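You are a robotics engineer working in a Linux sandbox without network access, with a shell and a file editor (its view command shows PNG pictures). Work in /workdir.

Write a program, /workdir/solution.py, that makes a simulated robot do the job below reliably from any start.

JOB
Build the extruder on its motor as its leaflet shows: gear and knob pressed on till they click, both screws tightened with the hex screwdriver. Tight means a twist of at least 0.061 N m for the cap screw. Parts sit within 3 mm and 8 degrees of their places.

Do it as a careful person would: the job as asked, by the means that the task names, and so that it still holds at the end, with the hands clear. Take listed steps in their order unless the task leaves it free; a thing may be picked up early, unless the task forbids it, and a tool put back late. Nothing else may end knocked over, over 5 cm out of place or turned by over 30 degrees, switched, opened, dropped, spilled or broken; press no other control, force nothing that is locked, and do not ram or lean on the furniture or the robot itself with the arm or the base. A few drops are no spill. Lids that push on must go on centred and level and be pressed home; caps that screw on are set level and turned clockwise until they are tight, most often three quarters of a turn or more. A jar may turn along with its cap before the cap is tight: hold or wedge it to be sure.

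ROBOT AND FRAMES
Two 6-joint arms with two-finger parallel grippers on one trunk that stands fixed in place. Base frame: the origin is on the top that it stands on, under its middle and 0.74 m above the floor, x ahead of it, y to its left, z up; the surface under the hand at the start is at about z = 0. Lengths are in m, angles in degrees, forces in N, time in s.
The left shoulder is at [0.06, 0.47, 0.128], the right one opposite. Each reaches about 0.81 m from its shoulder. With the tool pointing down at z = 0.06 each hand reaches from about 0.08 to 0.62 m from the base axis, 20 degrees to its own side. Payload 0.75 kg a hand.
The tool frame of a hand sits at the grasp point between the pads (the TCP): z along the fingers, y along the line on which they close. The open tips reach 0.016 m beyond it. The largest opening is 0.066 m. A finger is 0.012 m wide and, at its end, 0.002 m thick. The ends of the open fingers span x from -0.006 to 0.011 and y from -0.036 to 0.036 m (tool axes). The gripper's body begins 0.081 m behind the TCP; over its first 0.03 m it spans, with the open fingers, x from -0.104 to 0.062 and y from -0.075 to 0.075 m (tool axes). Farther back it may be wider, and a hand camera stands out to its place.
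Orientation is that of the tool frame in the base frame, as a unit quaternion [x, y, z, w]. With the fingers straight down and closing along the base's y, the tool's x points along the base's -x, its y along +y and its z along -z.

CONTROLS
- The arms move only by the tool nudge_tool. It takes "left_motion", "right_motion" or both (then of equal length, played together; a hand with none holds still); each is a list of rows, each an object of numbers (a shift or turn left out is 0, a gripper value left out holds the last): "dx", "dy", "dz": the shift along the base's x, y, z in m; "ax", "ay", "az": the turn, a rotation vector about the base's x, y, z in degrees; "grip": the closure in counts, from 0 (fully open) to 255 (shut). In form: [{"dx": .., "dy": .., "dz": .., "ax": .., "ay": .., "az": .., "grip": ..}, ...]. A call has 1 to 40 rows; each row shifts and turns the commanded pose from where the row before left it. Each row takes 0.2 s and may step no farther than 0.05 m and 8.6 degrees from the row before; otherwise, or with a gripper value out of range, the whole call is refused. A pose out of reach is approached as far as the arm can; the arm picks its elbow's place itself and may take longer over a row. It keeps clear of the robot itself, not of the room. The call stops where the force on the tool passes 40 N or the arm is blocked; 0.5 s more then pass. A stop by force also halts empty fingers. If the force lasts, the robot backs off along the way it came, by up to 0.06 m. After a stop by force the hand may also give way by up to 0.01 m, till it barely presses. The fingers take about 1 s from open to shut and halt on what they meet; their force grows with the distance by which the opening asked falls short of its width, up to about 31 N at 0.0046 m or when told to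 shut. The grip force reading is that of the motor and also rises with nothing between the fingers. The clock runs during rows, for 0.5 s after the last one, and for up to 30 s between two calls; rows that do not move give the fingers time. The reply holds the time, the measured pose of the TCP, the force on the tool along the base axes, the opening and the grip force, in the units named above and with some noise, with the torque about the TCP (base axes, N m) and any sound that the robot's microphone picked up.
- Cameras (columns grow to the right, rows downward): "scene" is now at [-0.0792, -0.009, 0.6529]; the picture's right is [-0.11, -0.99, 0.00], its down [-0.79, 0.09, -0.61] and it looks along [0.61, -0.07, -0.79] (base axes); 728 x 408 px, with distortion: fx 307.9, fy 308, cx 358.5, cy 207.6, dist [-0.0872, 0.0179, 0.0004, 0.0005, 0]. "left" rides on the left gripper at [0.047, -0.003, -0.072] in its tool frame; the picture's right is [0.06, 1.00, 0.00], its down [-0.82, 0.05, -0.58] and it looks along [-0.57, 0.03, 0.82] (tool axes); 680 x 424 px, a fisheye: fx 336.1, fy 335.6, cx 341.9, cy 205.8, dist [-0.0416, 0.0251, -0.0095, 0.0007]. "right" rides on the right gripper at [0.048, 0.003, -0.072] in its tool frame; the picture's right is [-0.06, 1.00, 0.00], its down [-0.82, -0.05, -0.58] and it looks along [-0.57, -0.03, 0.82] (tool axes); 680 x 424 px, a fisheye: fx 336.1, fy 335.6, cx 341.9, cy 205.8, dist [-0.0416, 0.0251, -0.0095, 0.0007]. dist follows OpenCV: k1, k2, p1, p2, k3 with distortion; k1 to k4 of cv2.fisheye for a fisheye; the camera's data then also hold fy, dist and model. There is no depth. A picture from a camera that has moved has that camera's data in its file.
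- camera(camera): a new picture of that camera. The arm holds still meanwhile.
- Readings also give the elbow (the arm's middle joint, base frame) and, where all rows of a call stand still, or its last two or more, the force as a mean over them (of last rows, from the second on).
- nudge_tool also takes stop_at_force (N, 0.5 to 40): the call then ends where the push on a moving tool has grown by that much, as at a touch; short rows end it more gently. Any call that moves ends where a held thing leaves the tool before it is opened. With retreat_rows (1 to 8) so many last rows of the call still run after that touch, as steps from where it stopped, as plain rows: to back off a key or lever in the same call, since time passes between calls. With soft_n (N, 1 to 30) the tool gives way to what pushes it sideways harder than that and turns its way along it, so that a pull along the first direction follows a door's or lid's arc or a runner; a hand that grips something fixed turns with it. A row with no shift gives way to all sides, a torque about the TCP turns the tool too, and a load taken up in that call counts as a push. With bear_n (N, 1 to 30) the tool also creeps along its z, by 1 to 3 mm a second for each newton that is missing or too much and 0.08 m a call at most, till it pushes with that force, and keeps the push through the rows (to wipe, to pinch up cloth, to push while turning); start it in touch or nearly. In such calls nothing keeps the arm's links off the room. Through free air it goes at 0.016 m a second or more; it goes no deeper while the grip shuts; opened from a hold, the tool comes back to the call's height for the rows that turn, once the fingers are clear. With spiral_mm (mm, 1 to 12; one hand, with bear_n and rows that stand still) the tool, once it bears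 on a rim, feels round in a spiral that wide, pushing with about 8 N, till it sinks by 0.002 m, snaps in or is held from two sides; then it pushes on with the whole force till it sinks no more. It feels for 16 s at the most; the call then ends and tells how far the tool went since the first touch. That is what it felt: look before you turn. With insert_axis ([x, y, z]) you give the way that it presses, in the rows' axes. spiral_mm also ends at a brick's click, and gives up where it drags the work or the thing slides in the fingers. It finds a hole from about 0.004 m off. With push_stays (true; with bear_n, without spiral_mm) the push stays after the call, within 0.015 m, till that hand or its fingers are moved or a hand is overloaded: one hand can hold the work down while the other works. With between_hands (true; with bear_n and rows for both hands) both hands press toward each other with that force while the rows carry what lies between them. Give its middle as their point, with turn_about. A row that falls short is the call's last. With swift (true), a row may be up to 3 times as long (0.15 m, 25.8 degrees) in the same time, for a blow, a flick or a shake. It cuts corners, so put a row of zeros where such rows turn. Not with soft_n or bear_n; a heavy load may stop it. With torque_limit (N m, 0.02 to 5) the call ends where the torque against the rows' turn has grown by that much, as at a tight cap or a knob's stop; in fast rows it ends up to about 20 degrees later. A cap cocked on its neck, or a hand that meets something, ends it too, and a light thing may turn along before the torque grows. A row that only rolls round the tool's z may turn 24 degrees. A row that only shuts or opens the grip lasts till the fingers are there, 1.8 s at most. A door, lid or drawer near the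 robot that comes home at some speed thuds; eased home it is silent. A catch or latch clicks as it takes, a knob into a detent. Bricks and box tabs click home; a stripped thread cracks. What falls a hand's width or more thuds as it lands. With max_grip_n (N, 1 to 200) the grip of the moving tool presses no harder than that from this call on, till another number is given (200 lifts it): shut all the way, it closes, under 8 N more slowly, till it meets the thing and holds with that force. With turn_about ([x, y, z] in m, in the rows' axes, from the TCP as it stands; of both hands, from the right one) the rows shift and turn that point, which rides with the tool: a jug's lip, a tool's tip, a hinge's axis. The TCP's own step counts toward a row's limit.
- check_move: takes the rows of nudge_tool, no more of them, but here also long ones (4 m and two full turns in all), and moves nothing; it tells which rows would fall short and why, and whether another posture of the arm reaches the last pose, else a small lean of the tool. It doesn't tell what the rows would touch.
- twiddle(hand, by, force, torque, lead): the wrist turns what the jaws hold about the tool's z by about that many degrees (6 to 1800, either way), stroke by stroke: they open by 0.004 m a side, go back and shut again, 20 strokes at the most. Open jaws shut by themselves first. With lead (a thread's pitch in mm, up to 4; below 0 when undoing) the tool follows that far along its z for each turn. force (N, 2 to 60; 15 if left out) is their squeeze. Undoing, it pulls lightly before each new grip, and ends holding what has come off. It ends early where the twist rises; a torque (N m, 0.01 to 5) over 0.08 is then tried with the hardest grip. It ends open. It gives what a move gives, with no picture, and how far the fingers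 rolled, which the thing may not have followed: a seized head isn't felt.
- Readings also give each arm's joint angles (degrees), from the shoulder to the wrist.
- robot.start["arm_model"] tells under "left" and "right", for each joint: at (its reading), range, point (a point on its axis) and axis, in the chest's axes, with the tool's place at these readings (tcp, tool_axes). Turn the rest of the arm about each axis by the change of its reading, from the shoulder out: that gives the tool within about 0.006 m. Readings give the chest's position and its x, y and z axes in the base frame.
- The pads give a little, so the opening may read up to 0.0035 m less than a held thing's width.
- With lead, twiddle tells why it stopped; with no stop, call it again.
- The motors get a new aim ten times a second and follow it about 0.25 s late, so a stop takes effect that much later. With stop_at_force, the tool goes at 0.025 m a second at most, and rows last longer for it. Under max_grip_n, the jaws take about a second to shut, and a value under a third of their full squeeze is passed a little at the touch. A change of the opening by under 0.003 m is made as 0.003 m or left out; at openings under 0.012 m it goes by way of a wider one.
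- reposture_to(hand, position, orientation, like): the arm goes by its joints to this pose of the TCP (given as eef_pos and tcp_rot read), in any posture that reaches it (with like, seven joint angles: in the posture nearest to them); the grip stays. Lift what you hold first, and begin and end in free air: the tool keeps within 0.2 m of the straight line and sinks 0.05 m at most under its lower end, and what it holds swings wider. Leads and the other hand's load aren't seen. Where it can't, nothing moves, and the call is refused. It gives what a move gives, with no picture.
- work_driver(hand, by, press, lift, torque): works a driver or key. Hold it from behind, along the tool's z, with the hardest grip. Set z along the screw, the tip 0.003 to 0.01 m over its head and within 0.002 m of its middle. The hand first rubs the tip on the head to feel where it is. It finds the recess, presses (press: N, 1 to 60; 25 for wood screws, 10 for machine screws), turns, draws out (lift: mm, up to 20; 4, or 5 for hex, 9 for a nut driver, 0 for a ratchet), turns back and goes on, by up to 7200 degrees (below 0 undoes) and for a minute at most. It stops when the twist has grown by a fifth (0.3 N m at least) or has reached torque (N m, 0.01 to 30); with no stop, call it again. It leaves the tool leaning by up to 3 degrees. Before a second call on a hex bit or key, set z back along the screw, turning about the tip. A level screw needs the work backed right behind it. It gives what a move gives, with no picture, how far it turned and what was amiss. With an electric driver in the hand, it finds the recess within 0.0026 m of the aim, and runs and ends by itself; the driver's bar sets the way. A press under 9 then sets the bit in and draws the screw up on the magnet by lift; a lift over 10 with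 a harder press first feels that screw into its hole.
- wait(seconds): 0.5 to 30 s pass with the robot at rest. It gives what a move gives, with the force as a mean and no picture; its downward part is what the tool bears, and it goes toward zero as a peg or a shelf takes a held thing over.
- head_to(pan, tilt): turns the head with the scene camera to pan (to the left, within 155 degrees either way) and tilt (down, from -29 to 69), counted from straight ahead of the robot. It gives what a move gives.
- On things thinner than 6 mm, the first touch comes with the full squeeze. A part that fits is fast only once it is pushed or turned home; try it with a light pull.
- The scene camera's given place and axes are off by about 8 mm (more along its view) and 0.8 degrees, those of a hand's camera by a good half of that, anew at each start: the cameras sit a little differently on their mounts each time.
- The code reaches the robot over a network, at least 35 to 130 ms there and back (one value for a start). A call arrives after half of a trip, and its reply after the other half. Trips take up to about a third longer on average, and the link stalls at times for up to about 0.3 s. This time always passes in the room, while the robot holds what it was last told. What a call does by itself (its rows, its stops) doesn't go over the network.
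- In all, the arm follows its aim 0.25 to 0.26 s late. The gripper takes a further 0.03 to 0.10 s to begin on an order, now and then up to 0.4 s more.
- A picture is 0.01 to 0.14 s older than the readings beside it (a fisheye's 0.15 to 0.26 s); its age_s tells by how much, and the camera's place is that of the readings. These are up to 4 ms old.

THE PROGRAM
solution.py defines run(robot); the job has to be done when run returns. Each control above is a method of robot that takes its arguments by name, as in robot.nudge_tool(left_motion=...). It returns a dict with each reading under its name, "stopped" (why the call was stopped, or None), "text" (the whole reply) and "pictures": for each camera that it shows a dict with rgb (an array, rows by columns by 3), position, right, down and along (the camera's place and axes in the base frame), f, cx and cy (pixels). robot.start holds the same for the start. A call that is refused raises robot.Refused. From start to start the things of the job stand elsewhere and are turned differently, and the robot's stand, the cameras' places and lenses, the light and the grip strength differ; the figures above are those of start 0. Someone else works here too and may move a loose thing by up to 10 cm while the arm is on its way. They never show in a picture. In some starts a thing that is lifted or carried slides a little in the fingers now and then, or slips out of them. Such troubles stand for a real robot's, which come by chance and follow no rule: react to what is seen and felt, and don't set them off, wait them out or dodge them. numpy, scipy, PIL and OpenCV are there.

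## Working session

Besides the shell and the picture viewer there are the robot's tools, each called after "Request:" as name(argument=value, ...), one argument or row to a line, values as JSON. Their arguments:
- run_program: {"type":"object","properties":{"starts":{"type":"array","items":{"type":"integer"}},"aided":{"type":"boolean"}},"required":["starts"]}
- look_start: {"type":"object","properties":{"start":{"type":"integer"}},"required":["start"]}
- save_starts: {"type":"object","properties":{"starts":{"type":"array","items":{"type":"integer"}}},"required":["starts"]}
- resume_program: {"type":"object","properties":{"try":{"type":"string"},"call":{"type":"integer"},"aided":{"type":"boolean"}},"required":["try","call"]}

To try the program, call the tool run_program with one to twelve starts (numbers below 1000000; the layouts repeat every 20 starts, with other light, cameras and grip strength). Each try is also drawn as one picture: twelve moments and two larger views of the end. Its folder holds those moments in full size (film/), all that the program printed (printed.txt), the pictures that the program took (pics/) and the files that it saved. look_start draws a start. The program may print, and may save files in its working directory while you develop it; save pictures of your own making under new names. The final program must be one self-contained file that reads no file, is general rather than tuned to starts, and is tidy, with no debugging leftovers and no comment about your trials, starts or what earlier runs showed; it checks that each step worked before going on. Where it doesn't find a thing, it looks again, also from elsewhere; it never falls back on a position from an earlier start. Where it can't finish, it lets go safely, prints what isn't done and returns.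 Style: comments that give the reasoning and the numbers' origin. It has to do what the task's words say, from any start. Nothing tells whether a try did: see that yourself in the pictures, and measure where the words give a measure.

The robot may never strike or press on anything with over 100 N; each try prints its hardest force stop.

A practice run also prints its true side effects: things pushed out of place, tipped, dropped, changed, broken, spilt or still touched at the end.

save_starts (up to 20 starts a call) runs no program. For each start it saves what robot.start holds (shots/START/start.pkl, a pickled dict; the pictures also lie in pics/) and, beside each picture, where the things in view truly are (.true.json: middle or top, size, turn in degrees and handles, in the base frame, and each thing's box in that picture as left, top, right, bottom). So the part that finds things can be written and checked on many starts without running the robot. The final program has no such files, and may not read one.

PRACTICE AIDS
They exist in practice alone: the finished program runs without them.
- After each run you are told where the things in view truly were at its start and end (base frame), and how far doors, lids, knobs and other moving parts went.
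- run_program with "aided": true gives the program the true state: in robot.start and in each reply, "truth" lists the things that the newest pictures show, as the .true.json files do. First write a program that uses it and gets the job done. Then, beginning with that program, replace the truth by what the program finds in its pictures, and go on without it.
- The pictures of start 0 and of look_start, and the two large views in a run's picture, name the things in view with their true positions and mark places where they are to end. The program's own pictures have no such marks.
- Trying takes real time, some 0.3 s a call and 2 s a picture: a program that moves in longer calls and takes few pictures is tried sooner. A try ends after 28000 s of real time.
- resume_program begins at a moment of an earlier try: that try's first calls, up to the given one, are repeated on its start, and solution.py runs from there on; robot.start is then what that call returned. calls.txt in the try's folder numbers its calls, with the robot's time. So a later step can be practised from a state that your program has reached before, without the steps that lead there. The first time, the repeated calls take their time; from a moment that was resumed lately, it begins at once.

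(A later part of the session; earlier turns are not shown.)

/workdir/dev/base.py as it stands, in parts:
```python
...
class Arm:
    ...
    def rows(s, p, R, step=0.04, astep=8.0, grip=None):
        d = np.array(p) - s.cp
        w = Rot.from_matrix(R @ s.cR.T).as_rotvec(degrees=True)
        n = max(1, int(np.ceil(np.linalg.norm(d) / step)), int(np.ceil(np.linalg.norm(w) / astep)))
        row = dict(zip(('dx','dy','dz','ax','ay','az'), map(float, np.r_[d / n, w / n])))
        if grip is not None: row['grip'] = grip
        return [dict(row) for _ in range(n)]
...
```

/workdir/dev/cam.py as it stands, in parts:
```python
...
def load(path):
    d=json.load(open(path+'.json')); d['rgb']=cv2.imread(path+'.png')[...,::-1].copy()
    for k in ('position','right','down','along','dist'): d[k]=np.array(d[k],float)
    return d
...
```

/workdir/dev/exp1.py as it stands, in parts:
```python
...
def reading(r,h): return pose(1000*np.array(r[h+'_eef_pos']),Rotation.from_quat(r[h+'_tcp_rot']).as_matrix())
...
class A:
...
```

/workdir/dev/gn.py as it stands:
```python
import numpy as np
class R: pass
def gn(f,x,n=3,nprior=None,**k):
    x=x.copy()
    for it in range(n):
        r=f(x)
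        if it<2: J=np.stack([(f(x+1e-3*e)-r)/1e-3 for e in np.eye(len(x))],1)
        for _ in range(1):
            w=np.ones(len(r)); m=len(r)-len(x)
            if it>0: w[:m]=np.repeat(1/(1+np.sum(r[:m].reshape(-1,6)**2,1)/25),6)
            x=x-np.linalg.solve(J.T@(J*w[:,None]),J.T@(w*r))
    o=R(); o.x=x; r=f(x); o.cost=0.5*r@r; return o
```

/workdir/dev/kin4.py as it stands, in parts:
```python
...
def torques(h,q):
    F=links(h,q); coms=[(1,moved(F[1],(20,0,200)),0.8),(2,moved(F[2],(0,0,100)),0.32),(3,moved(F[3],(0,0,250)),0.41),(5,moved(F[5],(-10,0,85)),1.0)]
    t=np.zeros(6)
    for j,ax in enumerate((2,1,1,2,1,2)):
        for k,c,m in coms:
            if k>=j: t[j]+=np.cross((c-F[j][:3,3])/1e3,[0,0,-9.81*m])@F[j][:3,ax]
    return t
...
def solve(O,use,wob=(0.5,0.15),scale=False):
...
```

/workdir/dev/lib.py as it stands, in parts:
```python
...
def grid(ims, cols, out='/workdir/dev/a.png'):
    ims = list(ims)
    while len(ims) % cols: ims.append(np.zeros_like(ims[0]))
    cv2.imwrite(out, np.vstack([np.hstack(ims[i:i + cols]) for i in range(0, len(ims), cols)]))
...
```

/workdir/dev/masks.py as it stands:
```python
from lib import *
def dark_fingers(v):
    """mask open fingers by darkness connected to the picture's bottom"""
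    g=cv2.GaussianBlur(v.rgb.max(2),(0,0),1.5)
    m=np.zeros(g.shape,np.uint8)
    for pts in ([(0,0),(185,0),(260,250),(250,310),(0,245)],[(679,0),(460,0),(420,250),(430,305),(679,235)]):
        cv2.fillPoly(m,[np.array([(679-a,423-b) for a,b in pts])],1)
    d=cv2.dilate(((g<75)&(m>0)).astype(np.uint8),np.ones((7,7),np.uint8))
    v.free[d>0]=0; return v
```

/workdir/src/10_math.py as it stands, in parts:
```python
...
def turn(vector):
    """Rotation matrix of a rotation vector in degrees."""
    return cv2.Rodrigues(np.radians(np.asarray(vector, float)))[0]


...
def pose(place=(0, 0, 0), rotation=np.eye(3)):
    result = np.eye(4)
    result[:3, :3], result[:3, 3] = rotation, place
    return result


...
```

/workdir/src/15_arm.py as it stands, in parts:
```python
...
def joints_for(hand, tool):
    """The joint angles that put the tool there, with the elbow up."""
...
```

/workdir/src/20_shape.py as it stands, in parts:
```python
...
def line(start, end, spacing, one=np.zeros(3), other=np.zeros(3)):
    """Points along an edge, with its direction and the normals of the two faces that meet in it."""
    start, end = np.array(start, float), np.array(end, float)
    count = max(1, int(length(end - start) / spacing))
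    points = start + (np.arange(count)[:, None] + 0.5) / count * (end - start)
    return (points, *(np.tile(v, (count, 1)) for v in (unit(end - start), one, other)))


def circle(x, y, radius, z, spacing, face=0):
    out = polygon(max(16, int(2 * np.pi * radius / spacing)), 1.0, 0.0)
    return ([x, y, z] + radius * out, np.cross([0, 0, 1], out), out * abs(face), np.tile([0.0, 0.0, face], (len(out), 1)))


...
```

```bash
cd /workdir; cat dev/lib.py dev/exp1.py dev/kin4.py
```

```text
import glob, json, pickle, sys, os, time
for f in sorted(glob.glob('/workdir/src/*.py')):
    exec(compile(open(f).read(), f, 'exec'))
np.set_printoptions(precision=2, suppress=True, linewidth=180)
def loadpic(path):
    path = path.replace('.png', '')
    d = json.load(open(path + '.json')); d['rgb'] = cv2.imread(path + '.png')[..., ::-1].copy(); return d
def runpics(run): return [f for f in sorted(glob.glob(f'/workdir/runs/{run}*/pics/*.png'), key=lambda f: int(os.path.basename(f).split('_')[0])) if not os.path.basename(f).startswith('000')]
def draw(v, items, k=3, size=None, gain=1.3, centre=None, others=()):
    pts = [v.outline(s, at, [o for o in list(items) + list(others) if o[1] is not at])[1] for s, at in items]
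    allp = np.concatenate(pts) if pts else np.zeros((0, 2))
    c = centre if centre is not None else ((allp.min(0) + allp.max(0)) / 2 if len(allp) else v.centre)
    size = size or 480 // k
    o = np.round(np.array(c) - size / 2).astype(int)
    im = cv2.copyMakeBorder(v.rgb, 400, 400, 400, 400, cv2.BORDER_CONSTANT)[o[1] + 400:o[1] + 400 + size, o[0] + 400:o[0] + 400 + size]
    im = cv2.resize((255 * (im / 255.) ** (1 / gain)).astype(np.uint8), None, fx=k, fy=k, interpolation=cv2.INTER_CUBIC)
    for p, col in zip(pts, [(0, 255, 0), (255, 0, 255), (0, 255, 255), (255, 255, 0), (255, 128, 0)] * 4):
        for q in p: cv2.circle(im, tuple(np.round(((q - o + 0.5) * k - 0.5) * 16).astype(int)), 14, col, -1, cv2.LINE_AA, 4)
    return np.ascontiguousarray(im[::-1, ::-1, ::-1] if v.fisheye else im[..., ::-1])
def label(im, s): cv2.putText(im, str(s), (4, 16), 0, 0.5, (0, 255, 255), 1, cv2.LINE_AA); return im
def grid(ims, cols, out='/workdir/dev/a.png'):
    ims = list(ims)
    while len(ims) % cols: ims.append(np.zeros_like(ims[0]))
    cv2.imwrite(out, np.vstack([np.hstack(ims[i:i + cols]) for i in range(0, len(ims), cols)]))
def pri(*s): return np.diag(1/np.square(np.array(s,float)))

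import pickle, time
class Rec:
    def __init__(s, robot): s.r, s.log = robot, []; s.start = robot.start; s.Refused = robot.Refused
    def __getattr__(s, n):
        def f(**kw):
            r = getattr(s.r, n)(**kw); s.log.append((n, kw, r)); return r
        return f
    def save(s): pickle.dump((s.start, s.log), open('log.pkl', 'wb'))
def reading(r,h): return pose(1000*np.array(r[h+'_eef_pos']),Rotation.from_quat(r[h+'_tcp_rot']).as_matrix())
def row(a,b):
    return dict(zip(('dx','dy','dz','ax','ay','az'),map(float,np.r_[(b[:3,3]-a[:3,3])/1000,turn_of(b[:3,:3]@a[:3,:3].T)])))
class A:
    def __init__(s,r,h): s.r,s.h=r,h; s.cmd=reading(r.start,h); s.last=r.start
    def send(s,poses,**kw):
        rows=[row(a,b) for a,b in zip([s.cmd]+poses[:-1],poses)]
        s.last=s.r.nudge_tool(**{s.h+'_motion':rows},**kw); s.cmd=poses[-1]; return s.last
    def go(s,T,**kw):
        d=T[:3,3]-s.cmd[:3,3]; w=turn_of(T[:3,:3]@s.cmd[:3,:3].T); n=int(max(1,np.ceil(length(d)/35),np.ceil(length(w)/8)))
        return s.send([pose(s.cmd[:3,3]+d*i/n,turn(w*i/n)@s.cmd[:3,:3]) for i in range(1,n+1)],**kw)
def down(x,y,z,yaw=0,pitch=0): return upright(x,y,z,yaw)@pose(rotation=turn((0,pitch,0)))@DOWN
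def reach(h,T): return length(moved(T,(0,0,-HAND))-SHOULDERS[h])
def run(robot0):
    robot=Rec(robot0)
    try: go(robot)
    finally: robot.save()
def go(robot):
    L,R=A(robot,'left'),A(robot,'right')
    tr=robot.start['truth']; sc=[t['centre'] for t in tr if t['name']=='hex screwdriver'][0]
    M=np.array([sc[0]*1000-50,sc[1]*1000+251])
    rng=np.random.default_rng(0)
    home={'left':down(200,330,300),'right':down(200,-330,300)}
    L.go(home['left']); R.go(home['right'])
    robot.camera(camera='scene')
    for a,s in ((R,1),(L,-1)):
        for (dx,dy,z,yaw,pitch) in ((-30,-20,200,0,0),(0,-20,140,90,0),(0,-100,140,90,-20),(-80,-80,130,45,-25),(-120,0,130,0,-25),(-150,-150,200,45,-15),(30,-60,160,140,0),(0,-200,220,90,-10),(0,-20,200,-60,0),(0,-20,140,20,0)):
            T=down(M[0]+dx,M[1]+s*dy,z,s*yaw,pitch)
            while reach(a.h,T)>585: T[:2,3]+=10*unit(SHOULDERS[a.h][:2]-T[:2,3])
            a.go(T); robot.wait(seconds=1.5); robot.camera(camera=a.h)
        T[:2,3]+=25*unit(SHOULDERS[a.h][:2]-T[:2,3]); T[2,3]+=10; a.go(T); q0=joints_for(a.h,T)
        for sg in ((1,1,-1,1,1,1),(-1,-1,1,-1,-1,-1),(1,-1,-1,-1,1,-1),(-1,1,1,1,-1,1)):
            a.go(tool_at(a.h,q0+np.array(sg)*[2,1.5,1.5,4,4,4])); a.go(T); robot.wait(seconds=1.5); robot.camera(camera=a.h)
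        if a is R:
            for i in range(70):
                a.send([tool_at(a.h,q0+rng.normal(size=6)*[.35,.6,.6,.6,.6,.8])])
                if i%3==0: robot.wait(seconds=0.5); robot.wait(seconds=0.5)
                if i%10==0: robot.wait(seconds=3.0)
        a.go(pose(a.cmd[:3,3]+[0,0,80],a.cmd[:3,:3]))
        if a is R:
            H=np.array(sc[:2])*1000
            for (dx,dy,z,yaw,pitch) in ((-110,40,150,0,-10),(-90,60,80,0,0),(-80,120,90,-35,0),(0,140,90,-90,0),(-100,100,200,-35,-10),(-110,0,200,0,-25)):
                T=down(H[0]+dx,H[1]+dy,z,yaw,pitch)
                a.go(pose(np.r_[a.cmd[:2,3],240],a.cmd[:3,:3])); a.go(pose(np.r_[T[:2,3],240],T[:3,:3])); a.go(T); robot.wait(seconds=1.5); robot.camera(camera=a.h)
            a.go(pose(np.r_[a.cmd[:2,3],240],a.cmd[:3,:3]))
        # table touch in front of the motor
        best=max(((x,y) for x in range(130,int(M[0])-95,10) for y in range(-60,61,10)),key=lambda p:min([np.hypot(p[0]-1000*t['centre'][0],p[1]-1000*t['centre'][1])-500*max(t['size'][:2]) for t in tr if 'leaf' not in t['name']]+[70])-0.1*np.hypot(p[0]-M[0],p[1]-M[1]))
        a.go(down(*best,220,0)); a.go(down(*best,40,0)); robot.wait(seconds=1.5); robot.camera(camera=a.h)
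        def say(n,r): print(a.h,n,np.round(reading(r,a.h)[:3,3],1),r[a.h+'_wrist_force'],r['time'],r['stopped'])
        say('before',a.last)
        r=robot.nudge_tool(**{a.h+'_motion':[dict(dz=-0.002)]*25},stop_at_force=6); say('touch',r); print(r['text'][:300])
        say('wait',robot.wait(seconds=1.0)); robot.camera(camera=a.h)
        for i in range(5): say('down',robot.nudge_tool(**{a.h+'_motion':[dict(dz=-0.002)]}))
        for i in range(8): say('up',robot.nudge_tool(**{a.h+'_motion':[dict(dz=0.003)]}))
        r=robot.nudge_tool(**{a.h+'_motion':[dict(dz=0.0)]*10},bear_n=5); say('bear',r); print(r['text'][:300])
        say('wait',robot.wait(seconds=1.0)); robot.camera(camera=a.h)
        r=robot.nudge_tool(**{a.h+'_motion':[dict(dz=0.0)]*15},bear_n=15); say('bear',r)
        say('wait',robot.wait(seconds=1.0)); robot.camera(camera=a.h)
        for i in range(6): say('up',robot.nudge_tool(**{a.h+'_motion':[dict(dz=0.003)]}))
        a.last=robot.nudge_tool(**{a.h+'_motion':[dict(dz=0.04)]*5}); a.cmd=reading(a.last,a.h)
        a.go(home[a.h])
from lib import *
from masks import *
from scipy.optimize import least_squares
from bundle import bundle
def build(q):
    h=23.52
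    return Shape([box(-q['bx'],q['bx'],-q['by'],q['by'],0,q['zb']),box(-34.5,34.5,-34.5,34.5,3,28,plain=True),box(-27.7,27.7,-27.7,27.7,28,q['zu'],plain=True),box(-q['t'],q['t'],-q['t'],q['t'],q['zu'],q['zt']),
      Post(0,0,q['rS'],q['zt'],q['zS']),Post(h,-h,q['rP'],q['zt'],q['zP'])],
      rings=[(-h,s*h,q['rh'],q['zt']) for s in (1,-1)]+[(i*q['sx'],j*q['sy'],q['rs'],q['zs']) for i in (1,-1) for j in (1,-1)],spacing=1.2)
Q=dict(bx=41.8,by=54.8,zb=3.4,t=28.56,zu=52.3,zt=59.0,rS=3.87,zS=97,rP=2.87,zP=87.3,rh=2.15,sx=30.5,sy=45.2,rs=3.4,zs=3.8)
def torques(h,q):
    F=links(h,q); coms=[(1,moved(F[1],(20,0,200)),0.8),(2,moved(F[2],(0,0,100)),0.32),(3,moved(F[3],(0,0,250)),0.41),(5,moved(F[5],(-10,0,85)),1.0)]
    t=np.zeros(6)
    for j,ax in enumerate((2,1,1,2,1,2)):
        for k,c,m in coms:
            if k>=j: t[j]+=np.cross((c-F[j][:3,3])/1e3,[0,0,-9.81*m])@F[j][:3,ax]
    return t
def model(o,p,use):
    t=o['tau']; d=p[:6]+p[12:18]*t*use[0]+p[18:24]*np.sign(o['dir'])*use[1]+p[24:30]*np.tanh(t/0.1)*use[2]
    return tool_at(o['h'],o['j']+d)@o['M0']@twist(p[6:12])
def solve(O,use,wob=(0.5,0.15),scale=False):
    def parts(x):
        P={'right':x[:30],'left':x[30:60]}; M=upright(*(np.array(O[0]['M'])+x[60:62]),x[62]); 
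        return [twist_of(inverse(o['at'])@inverse(model(o,P[o['h']],use))@M)-0 for o in O],P,M
    Ws=[]
    for o in O:
        A=np.zeros((6,6)); 
        for k in range(6): A[:,k]=twist_of(inverse(o['at'])@twist(0.01*np.eye(6)[k])@o['at'])/0.01
        C=np.linalg.inv(o['info']+1e-4*np.eye(6))*4+A@np.diag(np.square([wob[0]]*3+[wob[1]]*3))@A.T
        Ws.append(np.linalg.cholesky(np.linalg.inv(C)).T)
    sg=np.r_[[2]*6,4,4,4,.5,.5,.5,[0.5]*6,[.3]*6,[.5]*6]; sg=np.r_[sg,sg,5,5,0.01]
    def res(x): return np.r_[np.concatenate([W@e for W,e in zip(Ws,parts(x)[0])]),x/sg]
    r=least_squares(res,np.zeros(63),loss='soft_l1',max_nfev=8); e,P,M=parts(r.x)
    return r.x,P,M,r.cost
if __name__=='__main__':
  D=pickle.load(open('kin0.pkl','rb')); V={}
  for run,obs in D.items():
    st,log=pickle.load(open(f'../runs/{run}/log.pkl','rb')); pics=[r['pictures'][kw['camera']] for n,kw,r in log if n=='camera']
    last=st; dirs={h:np.zeros(6) for h in ('left','right')}; i=0
    from kin0 import reading
    for n,kw,r in log:
        if n=='camera': obs[i]['dir']=dirs[obs[i]['h']].copy(); i+=1; continue
        for h in dirs:
            d=joints_for(h,reading(r,h))-joints_for(h,reading(last,h)); dirs[h]=np.where(np.abs(d)>0.15,d,dirs[h])
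        last=r
    for o,p in zip(obs,pics):
        o['v']=dark_fingers(View(p)); o['j']=joints_for(o['h'],o['tool']); o['tau']=torques(o['h'],o['j'])
    for h in ('left','right'):
        M0=twist(np.median([twist_of(inverse(o['tool'])@o['told']) for o in obs if o['h']==h],0))
        for o in obs:
            if o['h']==h: o['M0']=M0
  for it in range(3):
    m=build(Q)
    for run,obs in D.items():
        O=[o for o in obs if o['score']>0.55] if it==0 else obs
        x,P,M,c=solve(O,(1,0,0)); 
        for o in obs:
            T=inverse(model(o,P[o['h']],(1,0,0)))@M
            f=o['v'].find(m,[T],pri(3,3,3,.4,.4,.4),12,tries=2); f=o['v'].fit(m,f.at,f.at,pri(5,5,5,2,2,2),spreads=(1,1,1))
            o.update(at=f.at,score=f.score,info=f.information,count=f.count)
        print(run,c,np.round([o['score'] for o in obs],2))
    if it<2:
        al=[o for obs in D.values() for o in obs][it::2]
        Q,L=bundle(build,Q,[(o['v'],(lambda at:lambda m,q,l:[(m,at@twist(l))])(o['at'])) for o in al],[np.zeros(6)]*len(al),(3,3,3,1,1,1),spreads=(1.5,1,1),verbose=False); print({k:round(v,2) for k,v in Q.items()})
  for obs in D.values():
    for o in obs: del o['v']
  pickle.dump(D,open('kin4.pkl','wb'))
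```

```bash
cd /workdir; cat dev/mont.py; ls runs/004_start0/pics | head -40; ls runs/005_start0/pics | head -60; ls shots/0 shots/0/pics; python3 -c "
import json;d=json.load(open('shots/0/pics/000_scene.true.json'));
for t in (d if isinstance(d,list) else d.get('things',d)): print(t)"
```

```text
import cv2,numpy as np,glob,sys,os
# usage: mont.py run cols flip idx...
run,cols,flip=sys.argv[1],int(sys.argv[2]),int(sys.argv[3])
fs=[f for f in sorted(glob.glob(f'runs/{run}*/pics/*.png')) if not os.path.basename(f).startswith('000')]
idx=[]
for a in sys.argv[4:]:
    if ':' in a: i,j=map(int,a.split(':')); idx+=list(range(i,j))
    else: idx.append(int(a))
ims=[]
for i in idx:
    if i>=len(fs): continue
    im=cv2.imread(fs[i]); im=cv2.resize(im,(680,424))
    if flip and 'scene' not in fs[i]: im=im[::-1,::-1].copy()
    cv2.putText(im,f'{i} '+os.path.basename(fs[i]),(5,20),0,0.6,(0,255,255),2); ims.append(im)
while len(ims)%cols: ims.append(np.zeros_like(ims[0]))
cv2.imwrite('dev/a.png',np.vstack([np.hstack(ims[i:i+cols]) for i in range(0,len(ims),cols)]))
print(len(fs))
000_left.json
000_left.png
000_right.json
000_right.png
000_scene.json
000_scene.png
004_left.json
004_left.png
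008_left.json
008_left.png
011_left.json
011_left.png
015_left.json
015_left.png
018_left.json
018_left.png
022_left.json
022_left.png
029_left.json
029_left.png
034_left.json
034_left.png
039_left.json
039_left.png
043_left.json
043_left.png
048_left.json
048_left.png
054_left.json
054_left.png
059_left.json
059_left.png
064_left.json
064_left.png
069_left.json
069_left.png
074_left.json
074_left.png
082_right.json
082_right.png
000_left.json
000_left.png
000_right.json
000_right.png
000_scene.json
000_scene.png
008_right.json
008_right.png
014_right.json
014_right.png
020_right.json
020_right.png
026_right.json
026_right.png
032_right.json
032_right.png
038_right.json
038_right.png
044_right.json
044_right.png
050_right.json
050_right.png
056_right.json
056_right.png
062_right.json
062_right.png
068_right.json
068_right.png
073_right.json
073_right.png
078_right.json
078_right.png
084_right.json
084_right.png
091_right.json
091_right.png
094_right.json
094_right.png
098_right.json
098_right.png
101_right.json
101_right.png
105_right.json
105_right.png
108_right.json
108_right.png
112_left.json
112_left.png
114_left.json
114_left.png
116_scene.json
116_scene.png
shots/0:
pics
start.pkl

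shots/0/pics:
000_left.json
000_left.png
000_left.true.json
000_right.json
000_right.png
000_right.true.json
000_scene.json
000_scene.png
000_scene.true.json
{'name': 'extruder body', 'centre': [0.194, 0.198, 0.011], 'size': [0.059, 0.059, 0.022], 'yaw': 122.0, 'tilt': 0, 'foot_top_z': [0.0, 0.022], 'box': [228, 283, 268, 325]}
{'name': 'pivot bush', 'centre': [0.176, -0.125, 0.008], 'size': [0.011, 0.011, 0.016], 'yaw': -98.0, 'tilt': 0, 'foot_top_z': [0.0, 0.016], 'box': [397, 294, 404, 301]}
{'name': 'tension lever', 'centre': [0.178, -0.06, 0.007], 'size': [0.075, 0.038, 0.014], 'yaw': 172.0, 'tilt': 0, 'foot_top_z': [0.0, 0.014], 'box': [361, 283, 379, 319]}
{'name': 'idler bearing', 'centre': [0.347, -0.175, 0.004], 'size': [0.022, 0.022, 0.007], 'yaw': 35.0, 'tilt': 0, 'foot_top_z': [0.0, 0.007], 'box': [403, 227, 412, 235]}
{'name': 'extruder cover', 'centre': [0.258, 0.056, 0.007], 'size': [0.059, 0.059, 0.014], 'yaw': -93.0, 'tilt': 0, 'foot_top_z': [0.0, 0.014], 'box': [302, 260, 329, 285]}
{'name': 'pressure spring', 'centre': [0.293, -0.184, 0.005], 'size': [0.011, 0.023, 0.011], 'yaw': 12.0, 'tilt': 0, 'foot_top_z': [0.0, 0.011], 'box': [410, 246, 421, 252]}
{'name': 'cap screw', 'centre': [0.345, -0.25, 0.022], 'size': [0.008, 0.008, 0.035], 'yaw': 90.0, 'tilt': 0, 'foot_top_z': [0.004, 0.039]}
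{'name': 'cap screw', 'centre': [0.345, -0.284, 0.022], 'size': [0.008, 0.008, 0.035], 'yaw': 90.0, 'tilt': 0, 'foot_top_z': [0.004, 0.039]}
{'name': 'drive gear', 'centre': [0.194, 0.001, 0.007], 'size': [0.018, 0.018, 0.014], 'yaw': -158.0, 'tilt': 0, 'foot_top_z': [0.0, 0.014], 'box': [337, 291, 345, 301]}
{'name': 'feed knob', 'centre': [0.307, -0.401, 0.007], 'size': [0.028, 0.028, 0.014], 'yaw': 174.0, 'tilt': 0, 'foot_top_z': [0.0, 0.014], 'box': [494, 229, 507, 242]}
{'name': 'hex screwdriver', 'centre': [0.343, -0.331, 0.076], 'size': [0.028, 0.024, 0.143], 'yaw': -90.0, 'tilt': 2, 'foot_top_z': [0.003, 0.148], 'box': [471, 186, 492, 218]}
{'name': 'extruder leaflet', 'centre': [0.508, 0.002, 0.133], 'size': [0.42, 0.193, 0.265], 'yaw': -94.0, 'tilt': 0, 'foot_top_z': [0.0, 0.265], 'box': [235, 90, 419, 218]}
{'name': 'spent cartridge', 'centre': [0.292, 0.286, 0.028], 'size': [0.05, 0.054, 0.056], 'yaw': -78.0, 'tilt': 0, 'foot_top_z': [0.0, 0.056], 'box': [196, 245, 228, 281]}
{'name': 'spring rest', 'centre': [0.245, -0.32, 0.003], 'size': [0.028, 0.032, 0.005], 'yaw': -90.0, 'tilt': 0, 'foot_top_z': [0.0, 0.005], 'box': [469, 255, 485, 269]}
{'name': 'fan hood', 'centre': [0.39, 0.38, 0.02], 'size': [0.134, 0.062, 0.04], 'yaw': -96.0, 'tilt': 0, 'foot_top_z': [0.0, 0.04], 'box': [160, 219, 213, 247]}
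{'name': 'new cartridge', 'centre': [0.261, 0.383, 0.028], 'size': [0.05, 0.054, 0.056], 'yaw': -155.0, 'tilt': 0, 'foot_top_z': [0.0, 0.056], 'box': [147, 258, 186, 298]}
```

View /workdir/start0/pics/000_scene.png

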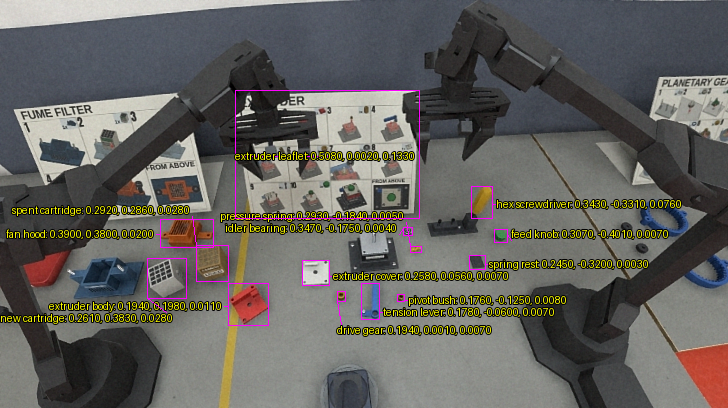

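```bash
cd /workdir; python3 dev/mont.py 004 2 1 0:4
```

```text
27
```

View /workdir/dev/a.png

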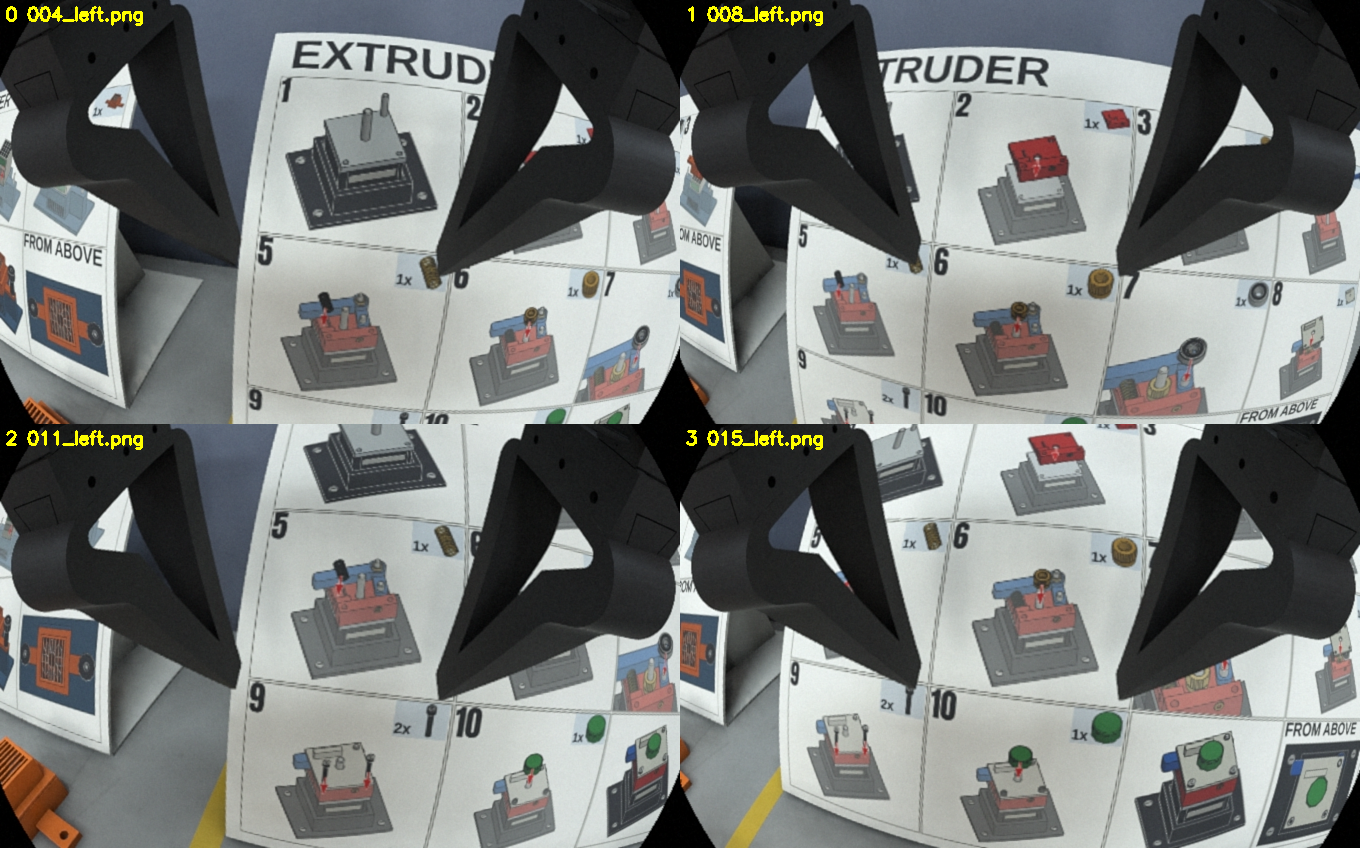

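```bash
cd /workdir; python3 dev/mont.py 005 2 1 0 2 4 6 7 9; cat dev/bundle.py dev/masks.py dev/p2.py dev/kin7.py
```

```text
23
from lib import *
from scipy.spatial import cKDTree
def bundle(build, q0, views, locals0, lsig, qsig=None, spreads=(4,3,2,1.5,1,1,1), verbose=True):
    """build(q) -> model ; views: list of (View, fn(model, q, local6)-> [(shape, at)]) """
    names=list(q0); q=np.array([q0[k] for k in names],float); qa=q.copy(); L=[np.array(l,float) for l in locals0]
    qs=np.array([(qsig or {}).get(k,2.0) for k in names]); nq=len(q); off=np.cumsum([nq]+[len(l) for l in L])
    for spread in spreads:
        qd=dict(zip(names,q)); m=build(qd)
        pert=[]
        for j in range(nq):
            qq=q.copy(); qq[j]+=0.03; qq=dict(zip(names,qq)); pert.append((build(qq),qq))
        H=np.zeros((off[-1],)*2); g=np.zeros(off[-1]); rms=[]
        for i,(v,fn) in enumerate(views):
            def out(m,qd,l,fast=False):
                items=fn(m,qd,l); o=[v.outline(s,at,[x for x in items if x[1] is not at]) for s,at in items]
                return np.concatenate([a[1] for a in o]),np.concatenate([a[2] for a in o])
            px,n=out(m,qd,L[i])
            if len(px)<5: rms.append((0,0)); continue
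            d,c=v.nearest_edges(px,n,spread)
            def dist(m,qd,l):
                p2,n2=out(m,qd,l); dd,j=cKDTree(np.c_[p2,5*n2]).query(np.c_[px,5*n]); r=np.sum((p2[j]-px)*n2[j],1); return np.where(np.abs(r)<0.5,r,0)
            J=np.zeros((len(px),off[-1]))
            for j in range(nq): J[:,j]=dist(*pert[j],L[i])/0.03
            for j in range(len(L[i])): J[:,off[i]+j]=dist(m,qd,L[i]+0.02*np.eye(len(L[i]))[j])/0.02
            w=c/(1+(d/(0.7*spread))**2)**2
            H+=J.T@(J*w[:,None]); g+=J.T@(w*d); rms.append((round(float(np.sqrt(np.sum(w*d*d)/w.sum())),2),round(float(np.mean(c*np.exp(-.5*(d/.8)**2))),2)))
        pr=np.r_[1/qs**2,np.concatenate([1/np.array(lsig[i] if isinstance(lsig,list) else lsig,float)**2 for i in range(len(L))])]
        aw=np.r_[q-qa,np.concatenate([l-l0 for l,l0 in zip(L,locals0)])]
        C=np.linalg.inv(H+np.diag(pr)); st=C@(g-pr*aw)*(1.3 if spread<2 else 1); q+=st[:nq]
        for i in range(len(L)): L[i]=L[i]+st[off[i]:off[i+1]]
    if verbose:
        print(' '.join(f'{k}={a:.2f}({b:.2f})' for k,a,b in zip(names,q,np.sqrt(np.diag(C))))); print(rms)
    return dict(zip(names,map(float,q))),L
from lib import *
def dark_fingers(v):
    """mask open fingers by darkness connected to the picture's bottom"""
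    g=cv2.GaussianBlur(v.rgb.max(2),(0,0),1.5)
    m=np.zeros(g.shape,np.uint8)
    for pts in ([(0,0),(185,0),(260,250),(250,310),(0,245)],[(679,0),(460,0),(420,250),(430,305),(679,235)]):
        cv2.fillPoly(m,[np.array([(679-a,423-b) for a,b in pts])],1)
    d=cv2.dilate(((g<75)&(m>0)).astype(np.uint8),np.ones((7,7),np.uint8))
    v.free[d>0]=0; return v
from parts import *
if 'lever' in sys.argv:
    def build(q):
        return Shape([box(-q['a'],q['a'],6.9,q['L'],0,q['H']),box(q['sx'],-6.9,q['s0'],q['s1'],0,q['sz'],q['yaw']),Post(0,0,q['R'],0,q['H']),Post(q['px'],q['py'],q['pr'],q['sz'],q['pz'])],
            rings=[(0,0,q['ri'],q['H'])],spacing=1.0)
    q0=dict(a=5.6,L=66,H=12.8,sx=-29,s0=-5.6,s1=5.6,sz=4.3,yaw=-7,R=8.8,px=-23.3,py=2.9,pr=3.5,pz=13.5,ri=6.3)
    at=upright(178,-60,0,-98)@pose((10.4,-29,0))
    views=collect(build(q0),a[21:26]+b[2:4]+[b[0],a[13]],at,thr=0.3,yaws=(-6,0,6))
    q,L=bundle(build,q0,views,[np.zeros(6)]*len(views),(5,5,5,3,3,3),dict(L=0.001),spreads=(3,2,1.5,1,1,1,1))
    show(build,q,views,L,k=2,size=200,cols=5)
if 'holder' in sys.argv:
    # frame: origin under the driver's hole, base axes
    def build(q):
        return Shape([box(-q['bw'],q['bw'],q['b0'],q['b1'],0,q['bz']),box(-q['sw'],q['sw'],q['s0'],q['s1'],q['bz'],q['sz']),box(-q['dw'],q['dw'],-q['dl'],q['dl'],q['bz'],q['dz'])],
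            rings=[(0,q['ry'],q['rr'],q['bz']+.4),(0,0,q['hr'],q['dz'])],spacing=1.2)
    q0=dict(bw=17,b0=-19,b1=93,bz=3,sw=8.5,s0=36,s1=92,sz=18,dw=11,dl=11,dz=40,ry=23,rr=3.4,hr=2.8)
    views=collect(build(q0),b[8:12]+[b[6]],upright(344,-331),thr=0.15,yaws=(-3,0,3),sig=(10,10,10,2,2,2))
    q,L=bundle(build,q0,views,[np.zeros(6)]*len(views),(5,5,5,2,2,2),dict(s1=0.001),spreads=(6,5,4,3,2,1.5,1,1,1,1))
    show(build,q,views,L,k=2,size=300,cols=3,out='b.png')
from kin4 import *
import kin4
from kin0 import reading
from scipy.optimize import least_squares as ls
from gn import gn; kin4.least_squares=lambda f,x,**k: gn(f,x,5)
Q={'bx': 41.93, 'by': 54.92, 'zb': 3.36, 't': 28.62, 'zu': 52.47, 'zt': 59.16, 'rS': 3.87, 'zS': 96.72, 'rP': 2.85, 'zP': 87.21, 'rh': 2.16, 'sx': 30.14, 'sy': 45.17, 'rs': 3.8, 'zs': 4.93}
m=build(Q); D={}
if __name__=='__main__':
  for run,M in (('007_start2',(343,-30)),('007_start4',(293,-30)),('007_start6',(293,20))):
    st,log=pickle.load(open(f'../runs/{run}/log.pkl','rb')); last=st; dirs={h:np.zeros(6) for h in ('left','right')}; obs=[]; cnt={'left':0,'right':0}; rest=[]
    for n,kw,r in log:
        if n=='camera':
            h=kw['camera']
            if h=='scene': continue
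            cnt[h]+=1
            v=dark_fingers(View(r['pictures'][h])); o=dict(h=h,told=v.told,tool=reading(last,h),q=np.array(last[h+'_joint angles']),M=M,dir=dirs[h].copy(),v=v,k=cnt[h])
            o['j']=joints_for(h,o['tool']); o['tau']=torques(h,o['j'])
            if cnt[h]>14: rest.append(o); continue
            T=inverse(v.told)@upright(*M)
            f=v.find(m,[T@upright(0,0,z,y) for z in (-18,-6,6,18) for y in (-4,0,4)],pri(15,15,15,3,3,3),60,tries=6)
            o.update(at=f.at,score=f.score,info=f.information); obs.append(o); continue
        for h in dirs:
            d=joints_for(h,reading(r,h))-joints_for(h,reading(last,h)); dirs[h]=np.where(np.abs(d)>0.6,d,dirs[h])
        last=r
    for h in ('left','right'):
        M0=twist(np.median([twist_of(inverse(o['tool'])@o['told']) for o in obs if o['h']==h],0))
        for o in obs+rest:
            if o['h']==h: o['M0']=M0; o['j2']=joints_for(h,o['told']@inverse(M0))
    for it in range(2):
        x,P,Mx,c=solve([o for o in obs if o['score']>0.6],(1,0,0))
        for o in obs:
            T=inverse(model(o,P[o['h']],(1,0,0)))@Mx
            f=o['v'].find(m,[T],pri(3,3,3,.4,.4,.4),12,tries=2); f=o['v'].fit(m,f.at,f.at,pri(5,5,5,2,2,2),spreads=(1,1,1))
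            o.update(at=f.at,score=f.score,info=f.information,count=f.count)
    for o in obs+rest: del o['v']
    D[run]=obs; D[run+'r']=rest
    print(run,np.round([o['score'] for o in obs],2))
  pickle.dump(D,open('kin7.pkl','wb'))
```

View /workdir/dev/a.png

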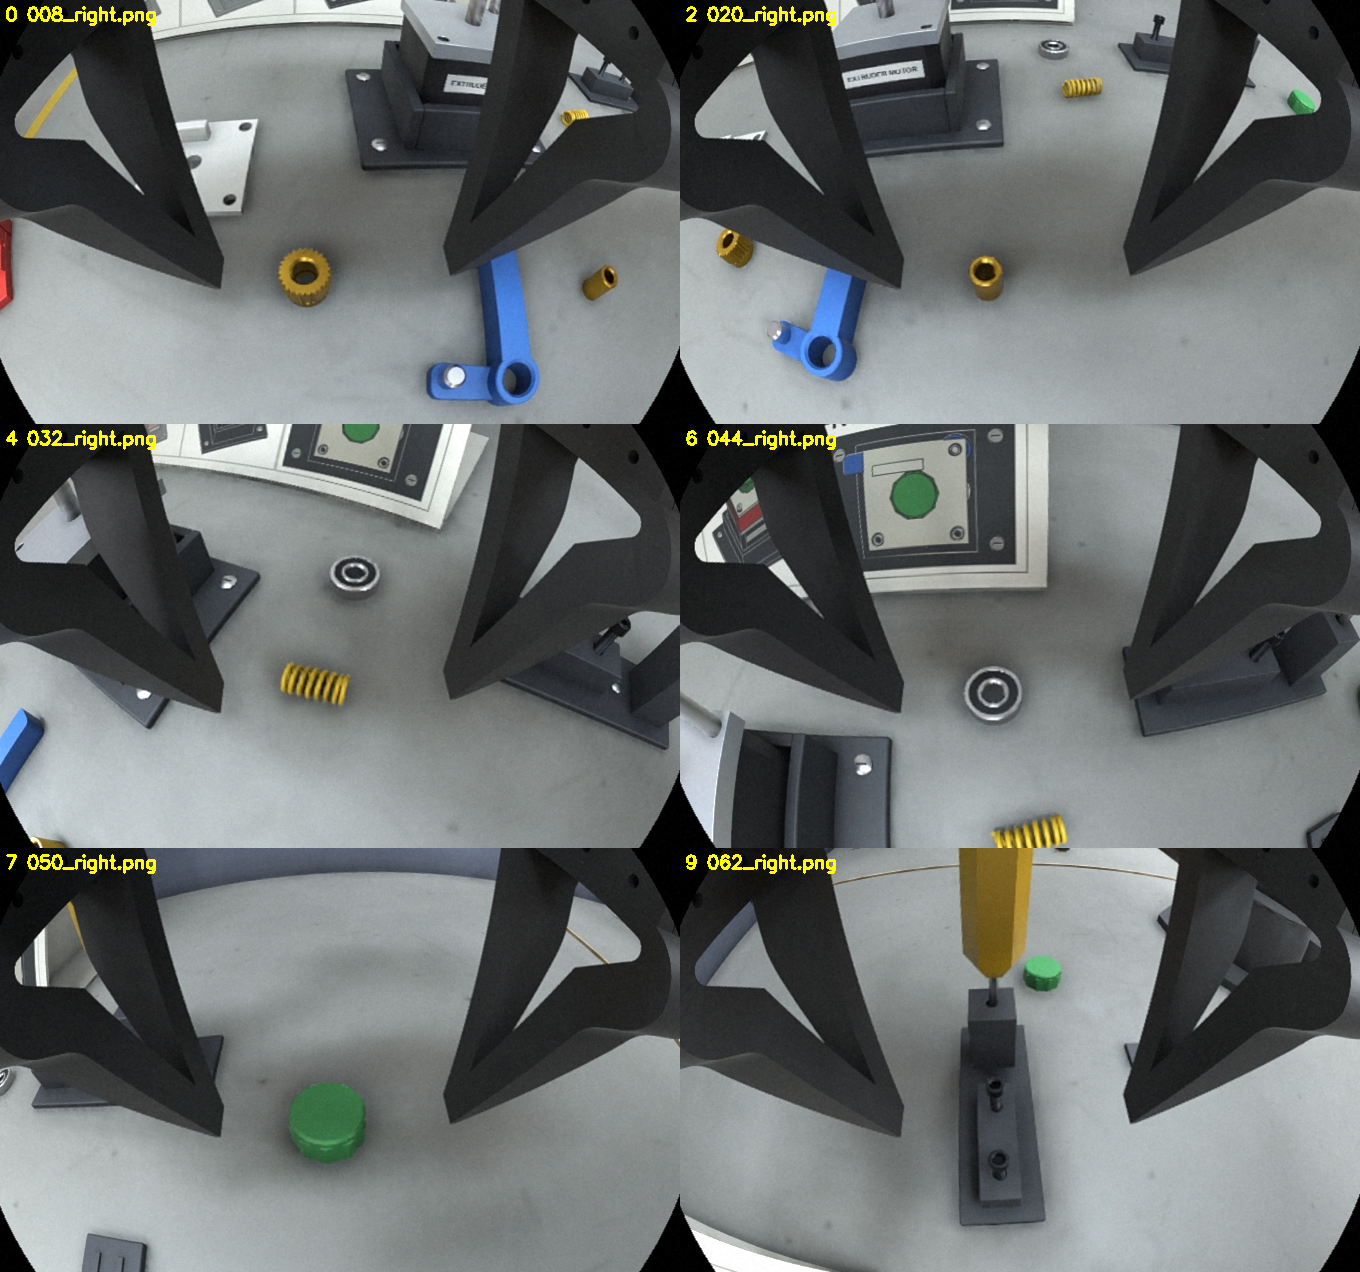

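```bash
cd /workdir/dev; cat > droop.py <<'E'
from kin7 import *
D=pickle.load(open('kin7.pkl','rb'))
for run in ('007_start2','007_start4','007_start6'):
    x,P,M,c=solve(D[run],(1,0,0))
    for h in P: print(run,h,'off',P[h][:6],'mount',P[h][6:12],'sag',P[h][12:18])
    st,log=pickle.load(open(f'../runs/{run}/log.pkl','rb'))
    for h in ('left','right'):
        cmd=reading(st,h); rows=[]; last=joints_for(h,cmd); prev=last
        for n,kw,r in log:
            if n!='nudge_tool' or h+'_motion' not in kw: continue
            if 'stop_at_force' in kw: break
            for w in kw[h+'_motion']:
                prev=joints_for(h,cmd)
                cmd=pose(cmd[:3,3]+1000*np.array([w['dx'],w['dy'],w['dz']]),turn([w['ax'],w['ay'],w['az']])@cmd[:3,:3])
            c=joints_for(h,cmd); q=joints_for(h,reading(r,h))
            if len(kw[h+'_motion'])>1: rows.append((c-q,torques(h,q),np.sign(c-prev)*(np.abs(q-last)>1.5)))
            last=q
        E,T,S=map(np.array,zip(*rows)); out=[]
        for j in range(6):
            ok=S[:,j]!=0; A=np.c_[np.ones(ok.sum()),T[ok,j],S[ok,j]]; k=np.linalg.lstsq(A,E[ok,j],rcond=1e-6)[0]; out.append(f'{k} {np.std(E[ok,j]-A@k):.2f}')
        print('   ',h,' | '.join(out)); 
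    print(T.min(0),T.max(0))
print({k:v for k,v in log[0][2].items() if k not in('truth','pictures')})
print([(k,v) for k,v in [r for n,kw,r in log if n=='camera'][1]['pictures']['right'].items() if k!='rgb'])
E
python3 droop.py
```

```text
007_start2 right off [-1.11  0.44 -0.36  1.6   1.42 -4.85] mount [ 1.15  3.65 -2.33  0.39  0.62  0.05] sag [ 0.   -0.02  0.08 -0.24  0.26  0.  ]
007_start2 left off [-0.91 -0.39  0.42  1.96 -1.03  0.41] mount [-3.86 -5.74 -1.01 -0.27  0.7   0.58] sag [ 0.    0.03  0.09  0.18  0.25 -0.  ]
    left [-0.13  0.   -0.2 ] 0.26 | [ 1.06 -0.2   0.84] 0.64 | [-5.31  1.29  0.2 ] 1.07 | [0.47 2.22 0.55] 0.56 | [-0.76  0.38  0.32] 0.97 | [-0.25 99.88  0.26] 0.35
    right [ 0.01  0.   -0.11] 0.38 | [ 1.62 -0.25  0.81] 0.52 | [-3.67  0.8   0.53] 0.66 | [-0.43  2.42  0.52] 0.62 | [-0.32  0.28  0.28] 0.74 | [  0.08 152.1    0.18] 0.41
[ 0.    2.03  3.87 -0.27 -0.08 -0.  ] [0.   8.83 4.53 0.42 0.39 0.  ]
007_start4 right off [-1.34 -0.42 -0.01  2.37 -0.31 -2.42] mount [ 1.66 -2.32  1.56 -0.07  0.12 -0.13] sag [0.   0.03 0.14 0.21 0.13 0.  ]
007_start4 left off [ 0.47 -0.31  0.92 -1.55 -1.41  1.07] mount [-1.5   2.54  7.19 -0.29 -0.29 -0.1 ] sag [ 0.    0.01 -0.09  0.04  0.02  0.  ]
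    left [ 0.32  0.   -0.1 ] 0.29 | [ 0.05 -0.07  0.65] 0.55 | [-2.17  0.52  0.17] 1.03 | [0.32 0.77 0.42] 0.45 | [-0.47 -0.24  0.19] 0.85 | [ 0.1  82.56  0.29] 0.24
    right [ 0.02  0.   -0.16] 0.35 | [ 1.21 -0.21  0.78] 0.51 | [-4.25  0.91  0.5 ] 0.70 | [-0.35  2.26  0.42] 0.48 | [-0.27  1.35  0.25] 0.81 | [ -0.15 231.9   -0.02] 0.36
[ 0.    2.02  3.81 -0.24 -0.1  -0.  ] [0.   8.22 4.49 0.43 0.36 0.  ]
007_start6 right off [ 0.11 -0.51 -0.7   0.52 -2.24  0.89] mount [ 2.19  2.15 -3.48  0.13  0.11  0.11] sag [0.   0.05 0.12 0.25 0.04 0.  ]
007_start6 left off [ 0.6  -0.65 -0.59 -0.49 -1.64 -1.15] mount [-3.81 -4.02  7.33  0.05 -0.14 -0.12] sag [ 0.    0.04  0.26  0.25  0.08 -0.  ]
    left [ 0.01  0.   -0.17] 0.24 | [ 0.49 -0.1   0.61] 0.45 | [-2.85  0.46  0.49] 0.66 | [0.16 2.43 0.28] 0.36 | [0.15 0.76 0.14] 0.63 | [  0.02 239.79   0.21] 0.31
    right [ 0.07  0.   -0.1 ] 0.35 | [0.48 0.02 0.69] 1.15 | [-23.28   5.29   0.78] 1.64 | [-0.46  2.14  0.4 ] 0.66 | [-0.16 -0.43  0.54] 1.27 | [  0.04 218.46   0.3 ] 0.38
[ 0.    1.99  3.88 -0.23 -0.09 -0.  ] [0.   9.42 4.48 0.44 0.35 0.  ]
{'stopped': None, 'text': "time: 1.4\nleft_eef_pos: [0.201, 0.3305, 0.3018]\nleft_tcp_rot: [0.001, 1.0, 0.003, 0.0]\nleft_wrist_force: [1.6, -1.8, 3.1]\nleft_moment: [0.11, 0.08, 0.0]\nleft_width: 0.066\nleft_finger_force: 0.1\nleft_joint angles: [44.9, -28.3, 0.0, 102.6, -0.1, 105.9, 44.7]\nleft_elbow: [-0.0029, 0.5329, 0.4199]\nright_eef_pos: [0.2867, -0.027, 0.2518]\nright_tcp_rot: [-0.004, 1.0, -0.006, -0.005]\nright_wrist_force: [0.6, 5.2, 2.2]\nright_moment: [-0.16, 0.01, -0.02]\nright_width: 0.066\nright_finger_force: 0.0\nright_joint angles: [62.8, 35.7, 0.0, 31.8, 0.3, 113.4, 62.5]\nright_elbow: [0.162, -0.271, 0.337]\nleft joints allow a turn about the tool's z of: [220.0, -130.0]\nchest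 position: [-0.0001, -0.0, 0.1282]\nchest axes: [[1.0, 0.0, 0.0], [0.0, 1.0, 0.0], [0.0, 0.0, 1.0]]\nhead pan, tilt: [-16.4, 59.0]", 'time': 1.4, 'left_eef_pos': [0.201, 0.3305, 0.3018], 'left_tcp_rot': [0.001, 1.0, 0.003, 0.0], 'left_wrist_force': [1.6, -1.8, 3.1], 'left_moment': [0.11, 0.08, 0.0], 'left_width': 0.066, 'left_finger_force': 0.1, 'left_joint angles': [44.9, -28.3, 0.0, 102.6, -0.1, 105.9, 44.7], 'left_elbow': [-0.0029, 0.5329, 0.4199], 'right_eef_pos': [0.2867, -0.027, 0.2518], 'right_tcp_rot': [-0.004, 1.0, -0.006, -0.005], 'right_wrist_force': [0.6, 5.2, 2.2], 'right_moment': [-0.16, 0.01, -0.02], 'right_width': 0.066, 'right_finger_force': 0.0, 'right_joint angles': [62.8, 35.7, 0.0, 31.8, 0.3, 113.4, 62.5], 'right_elbow': [0.162, -0.271, 0.337], "left joints allow a turn about the tool's z of": [220.0, -130.0], 'chest position': [-0.0001, -0.0, 0.1282], 'chest axes': [[1.0, 0.0, 0.0], [0.0, 1.0, 0.0], [0.0, 0.0, 1.0]], 'head pan, tilt': [-16.4, 59.0]}
[('position', array([ 0.21, -0.  ,  0.27])), ('right', array([0.06, 1.  , 0.  ])), ('down', array([ 0.82, -0.05,  0.58])), ('along', array([ 0.58, -0.03, -0.82])), ('f', 336.1), ('cx', 341.9), ('cy', 205.8), ('fy', 335.6), ('dist', array([-0.04,  0.03, -0.01,  0.  ])), ('model', 'fisheye'), ('age_s', 0.222)]
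```

```bash
cd /workdir/dev; cat > droop2.py <<'E'
from lib import *
def reading(r,h): return pose(1000*np.array(r[h+'_eef_pos']),Rotation.from_quat(r[h+'_tcp_rot']).as_matrix())
ims=[]
for run in ('007_start2','007_start4','007_start6'):
    st,log=pickle.load(open(f'../runs/{run}/log.pkl','rb')); h='right'
    cmd=reading(st,h); rows=[]
    for n,kw,r in log:
        if n!='nudge_tool' or h+'_motion' not in kw: continue
        if 'stop_at_force' in kw: break
        for w in kw[h+'_motion']:
            cmd=pose(cmd[:3,3]+1000*np.array([w['dx'],w['dy'],w['dz']]),turn([w['ax'],w['ay'],w['az']])@cmd[:3,:3])
        if len(kw[h+'_motion'])==1: rows.append((joints_for(h,cmd),joints_for(h,reading(r,h)),np.delete(r[h+'_joint angles'],2)))
    C,Q,A=map(np.array,zip(*rows[-70:]))
    print(run,'ik vs reading',np.std(Q-A,0))
    for j in range(6):
        im=np.full((220,220,3),255,np.uint8); dq=np.diff(Q[:,j]); e=(C-Q)[1:,j]; e=e-np.median(e)
        cv2.line(im,(110,0),(110,219),(200,200,200)); 
        for k in (-1,-.5,0,.5,1): cv2.line(im,(0,int(110-80*k)),(219,int(110-80*k)),(200,200,200))
        for a,b in zip(dq,e): cv2.circle(im,(int(110+70*a),int(110-80*b)),2,(200,0,0),-1)
        cv2.putText(im,f'J{j}',(2,12),0,.4,0); ims.append(im)
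grid(ims,6)
E
python3 droop2.py
```

```text
007_start2 ik vs reading [0.04 0.05 0.07 0.05 0.07 0.05]
007_start4 ik vs reading [0.04 0.04 0.07 0.05 0.07 0.06]
007_start6 ik vs reading [0.04 0.05 0.08 0.05 0.08 0.05]
```

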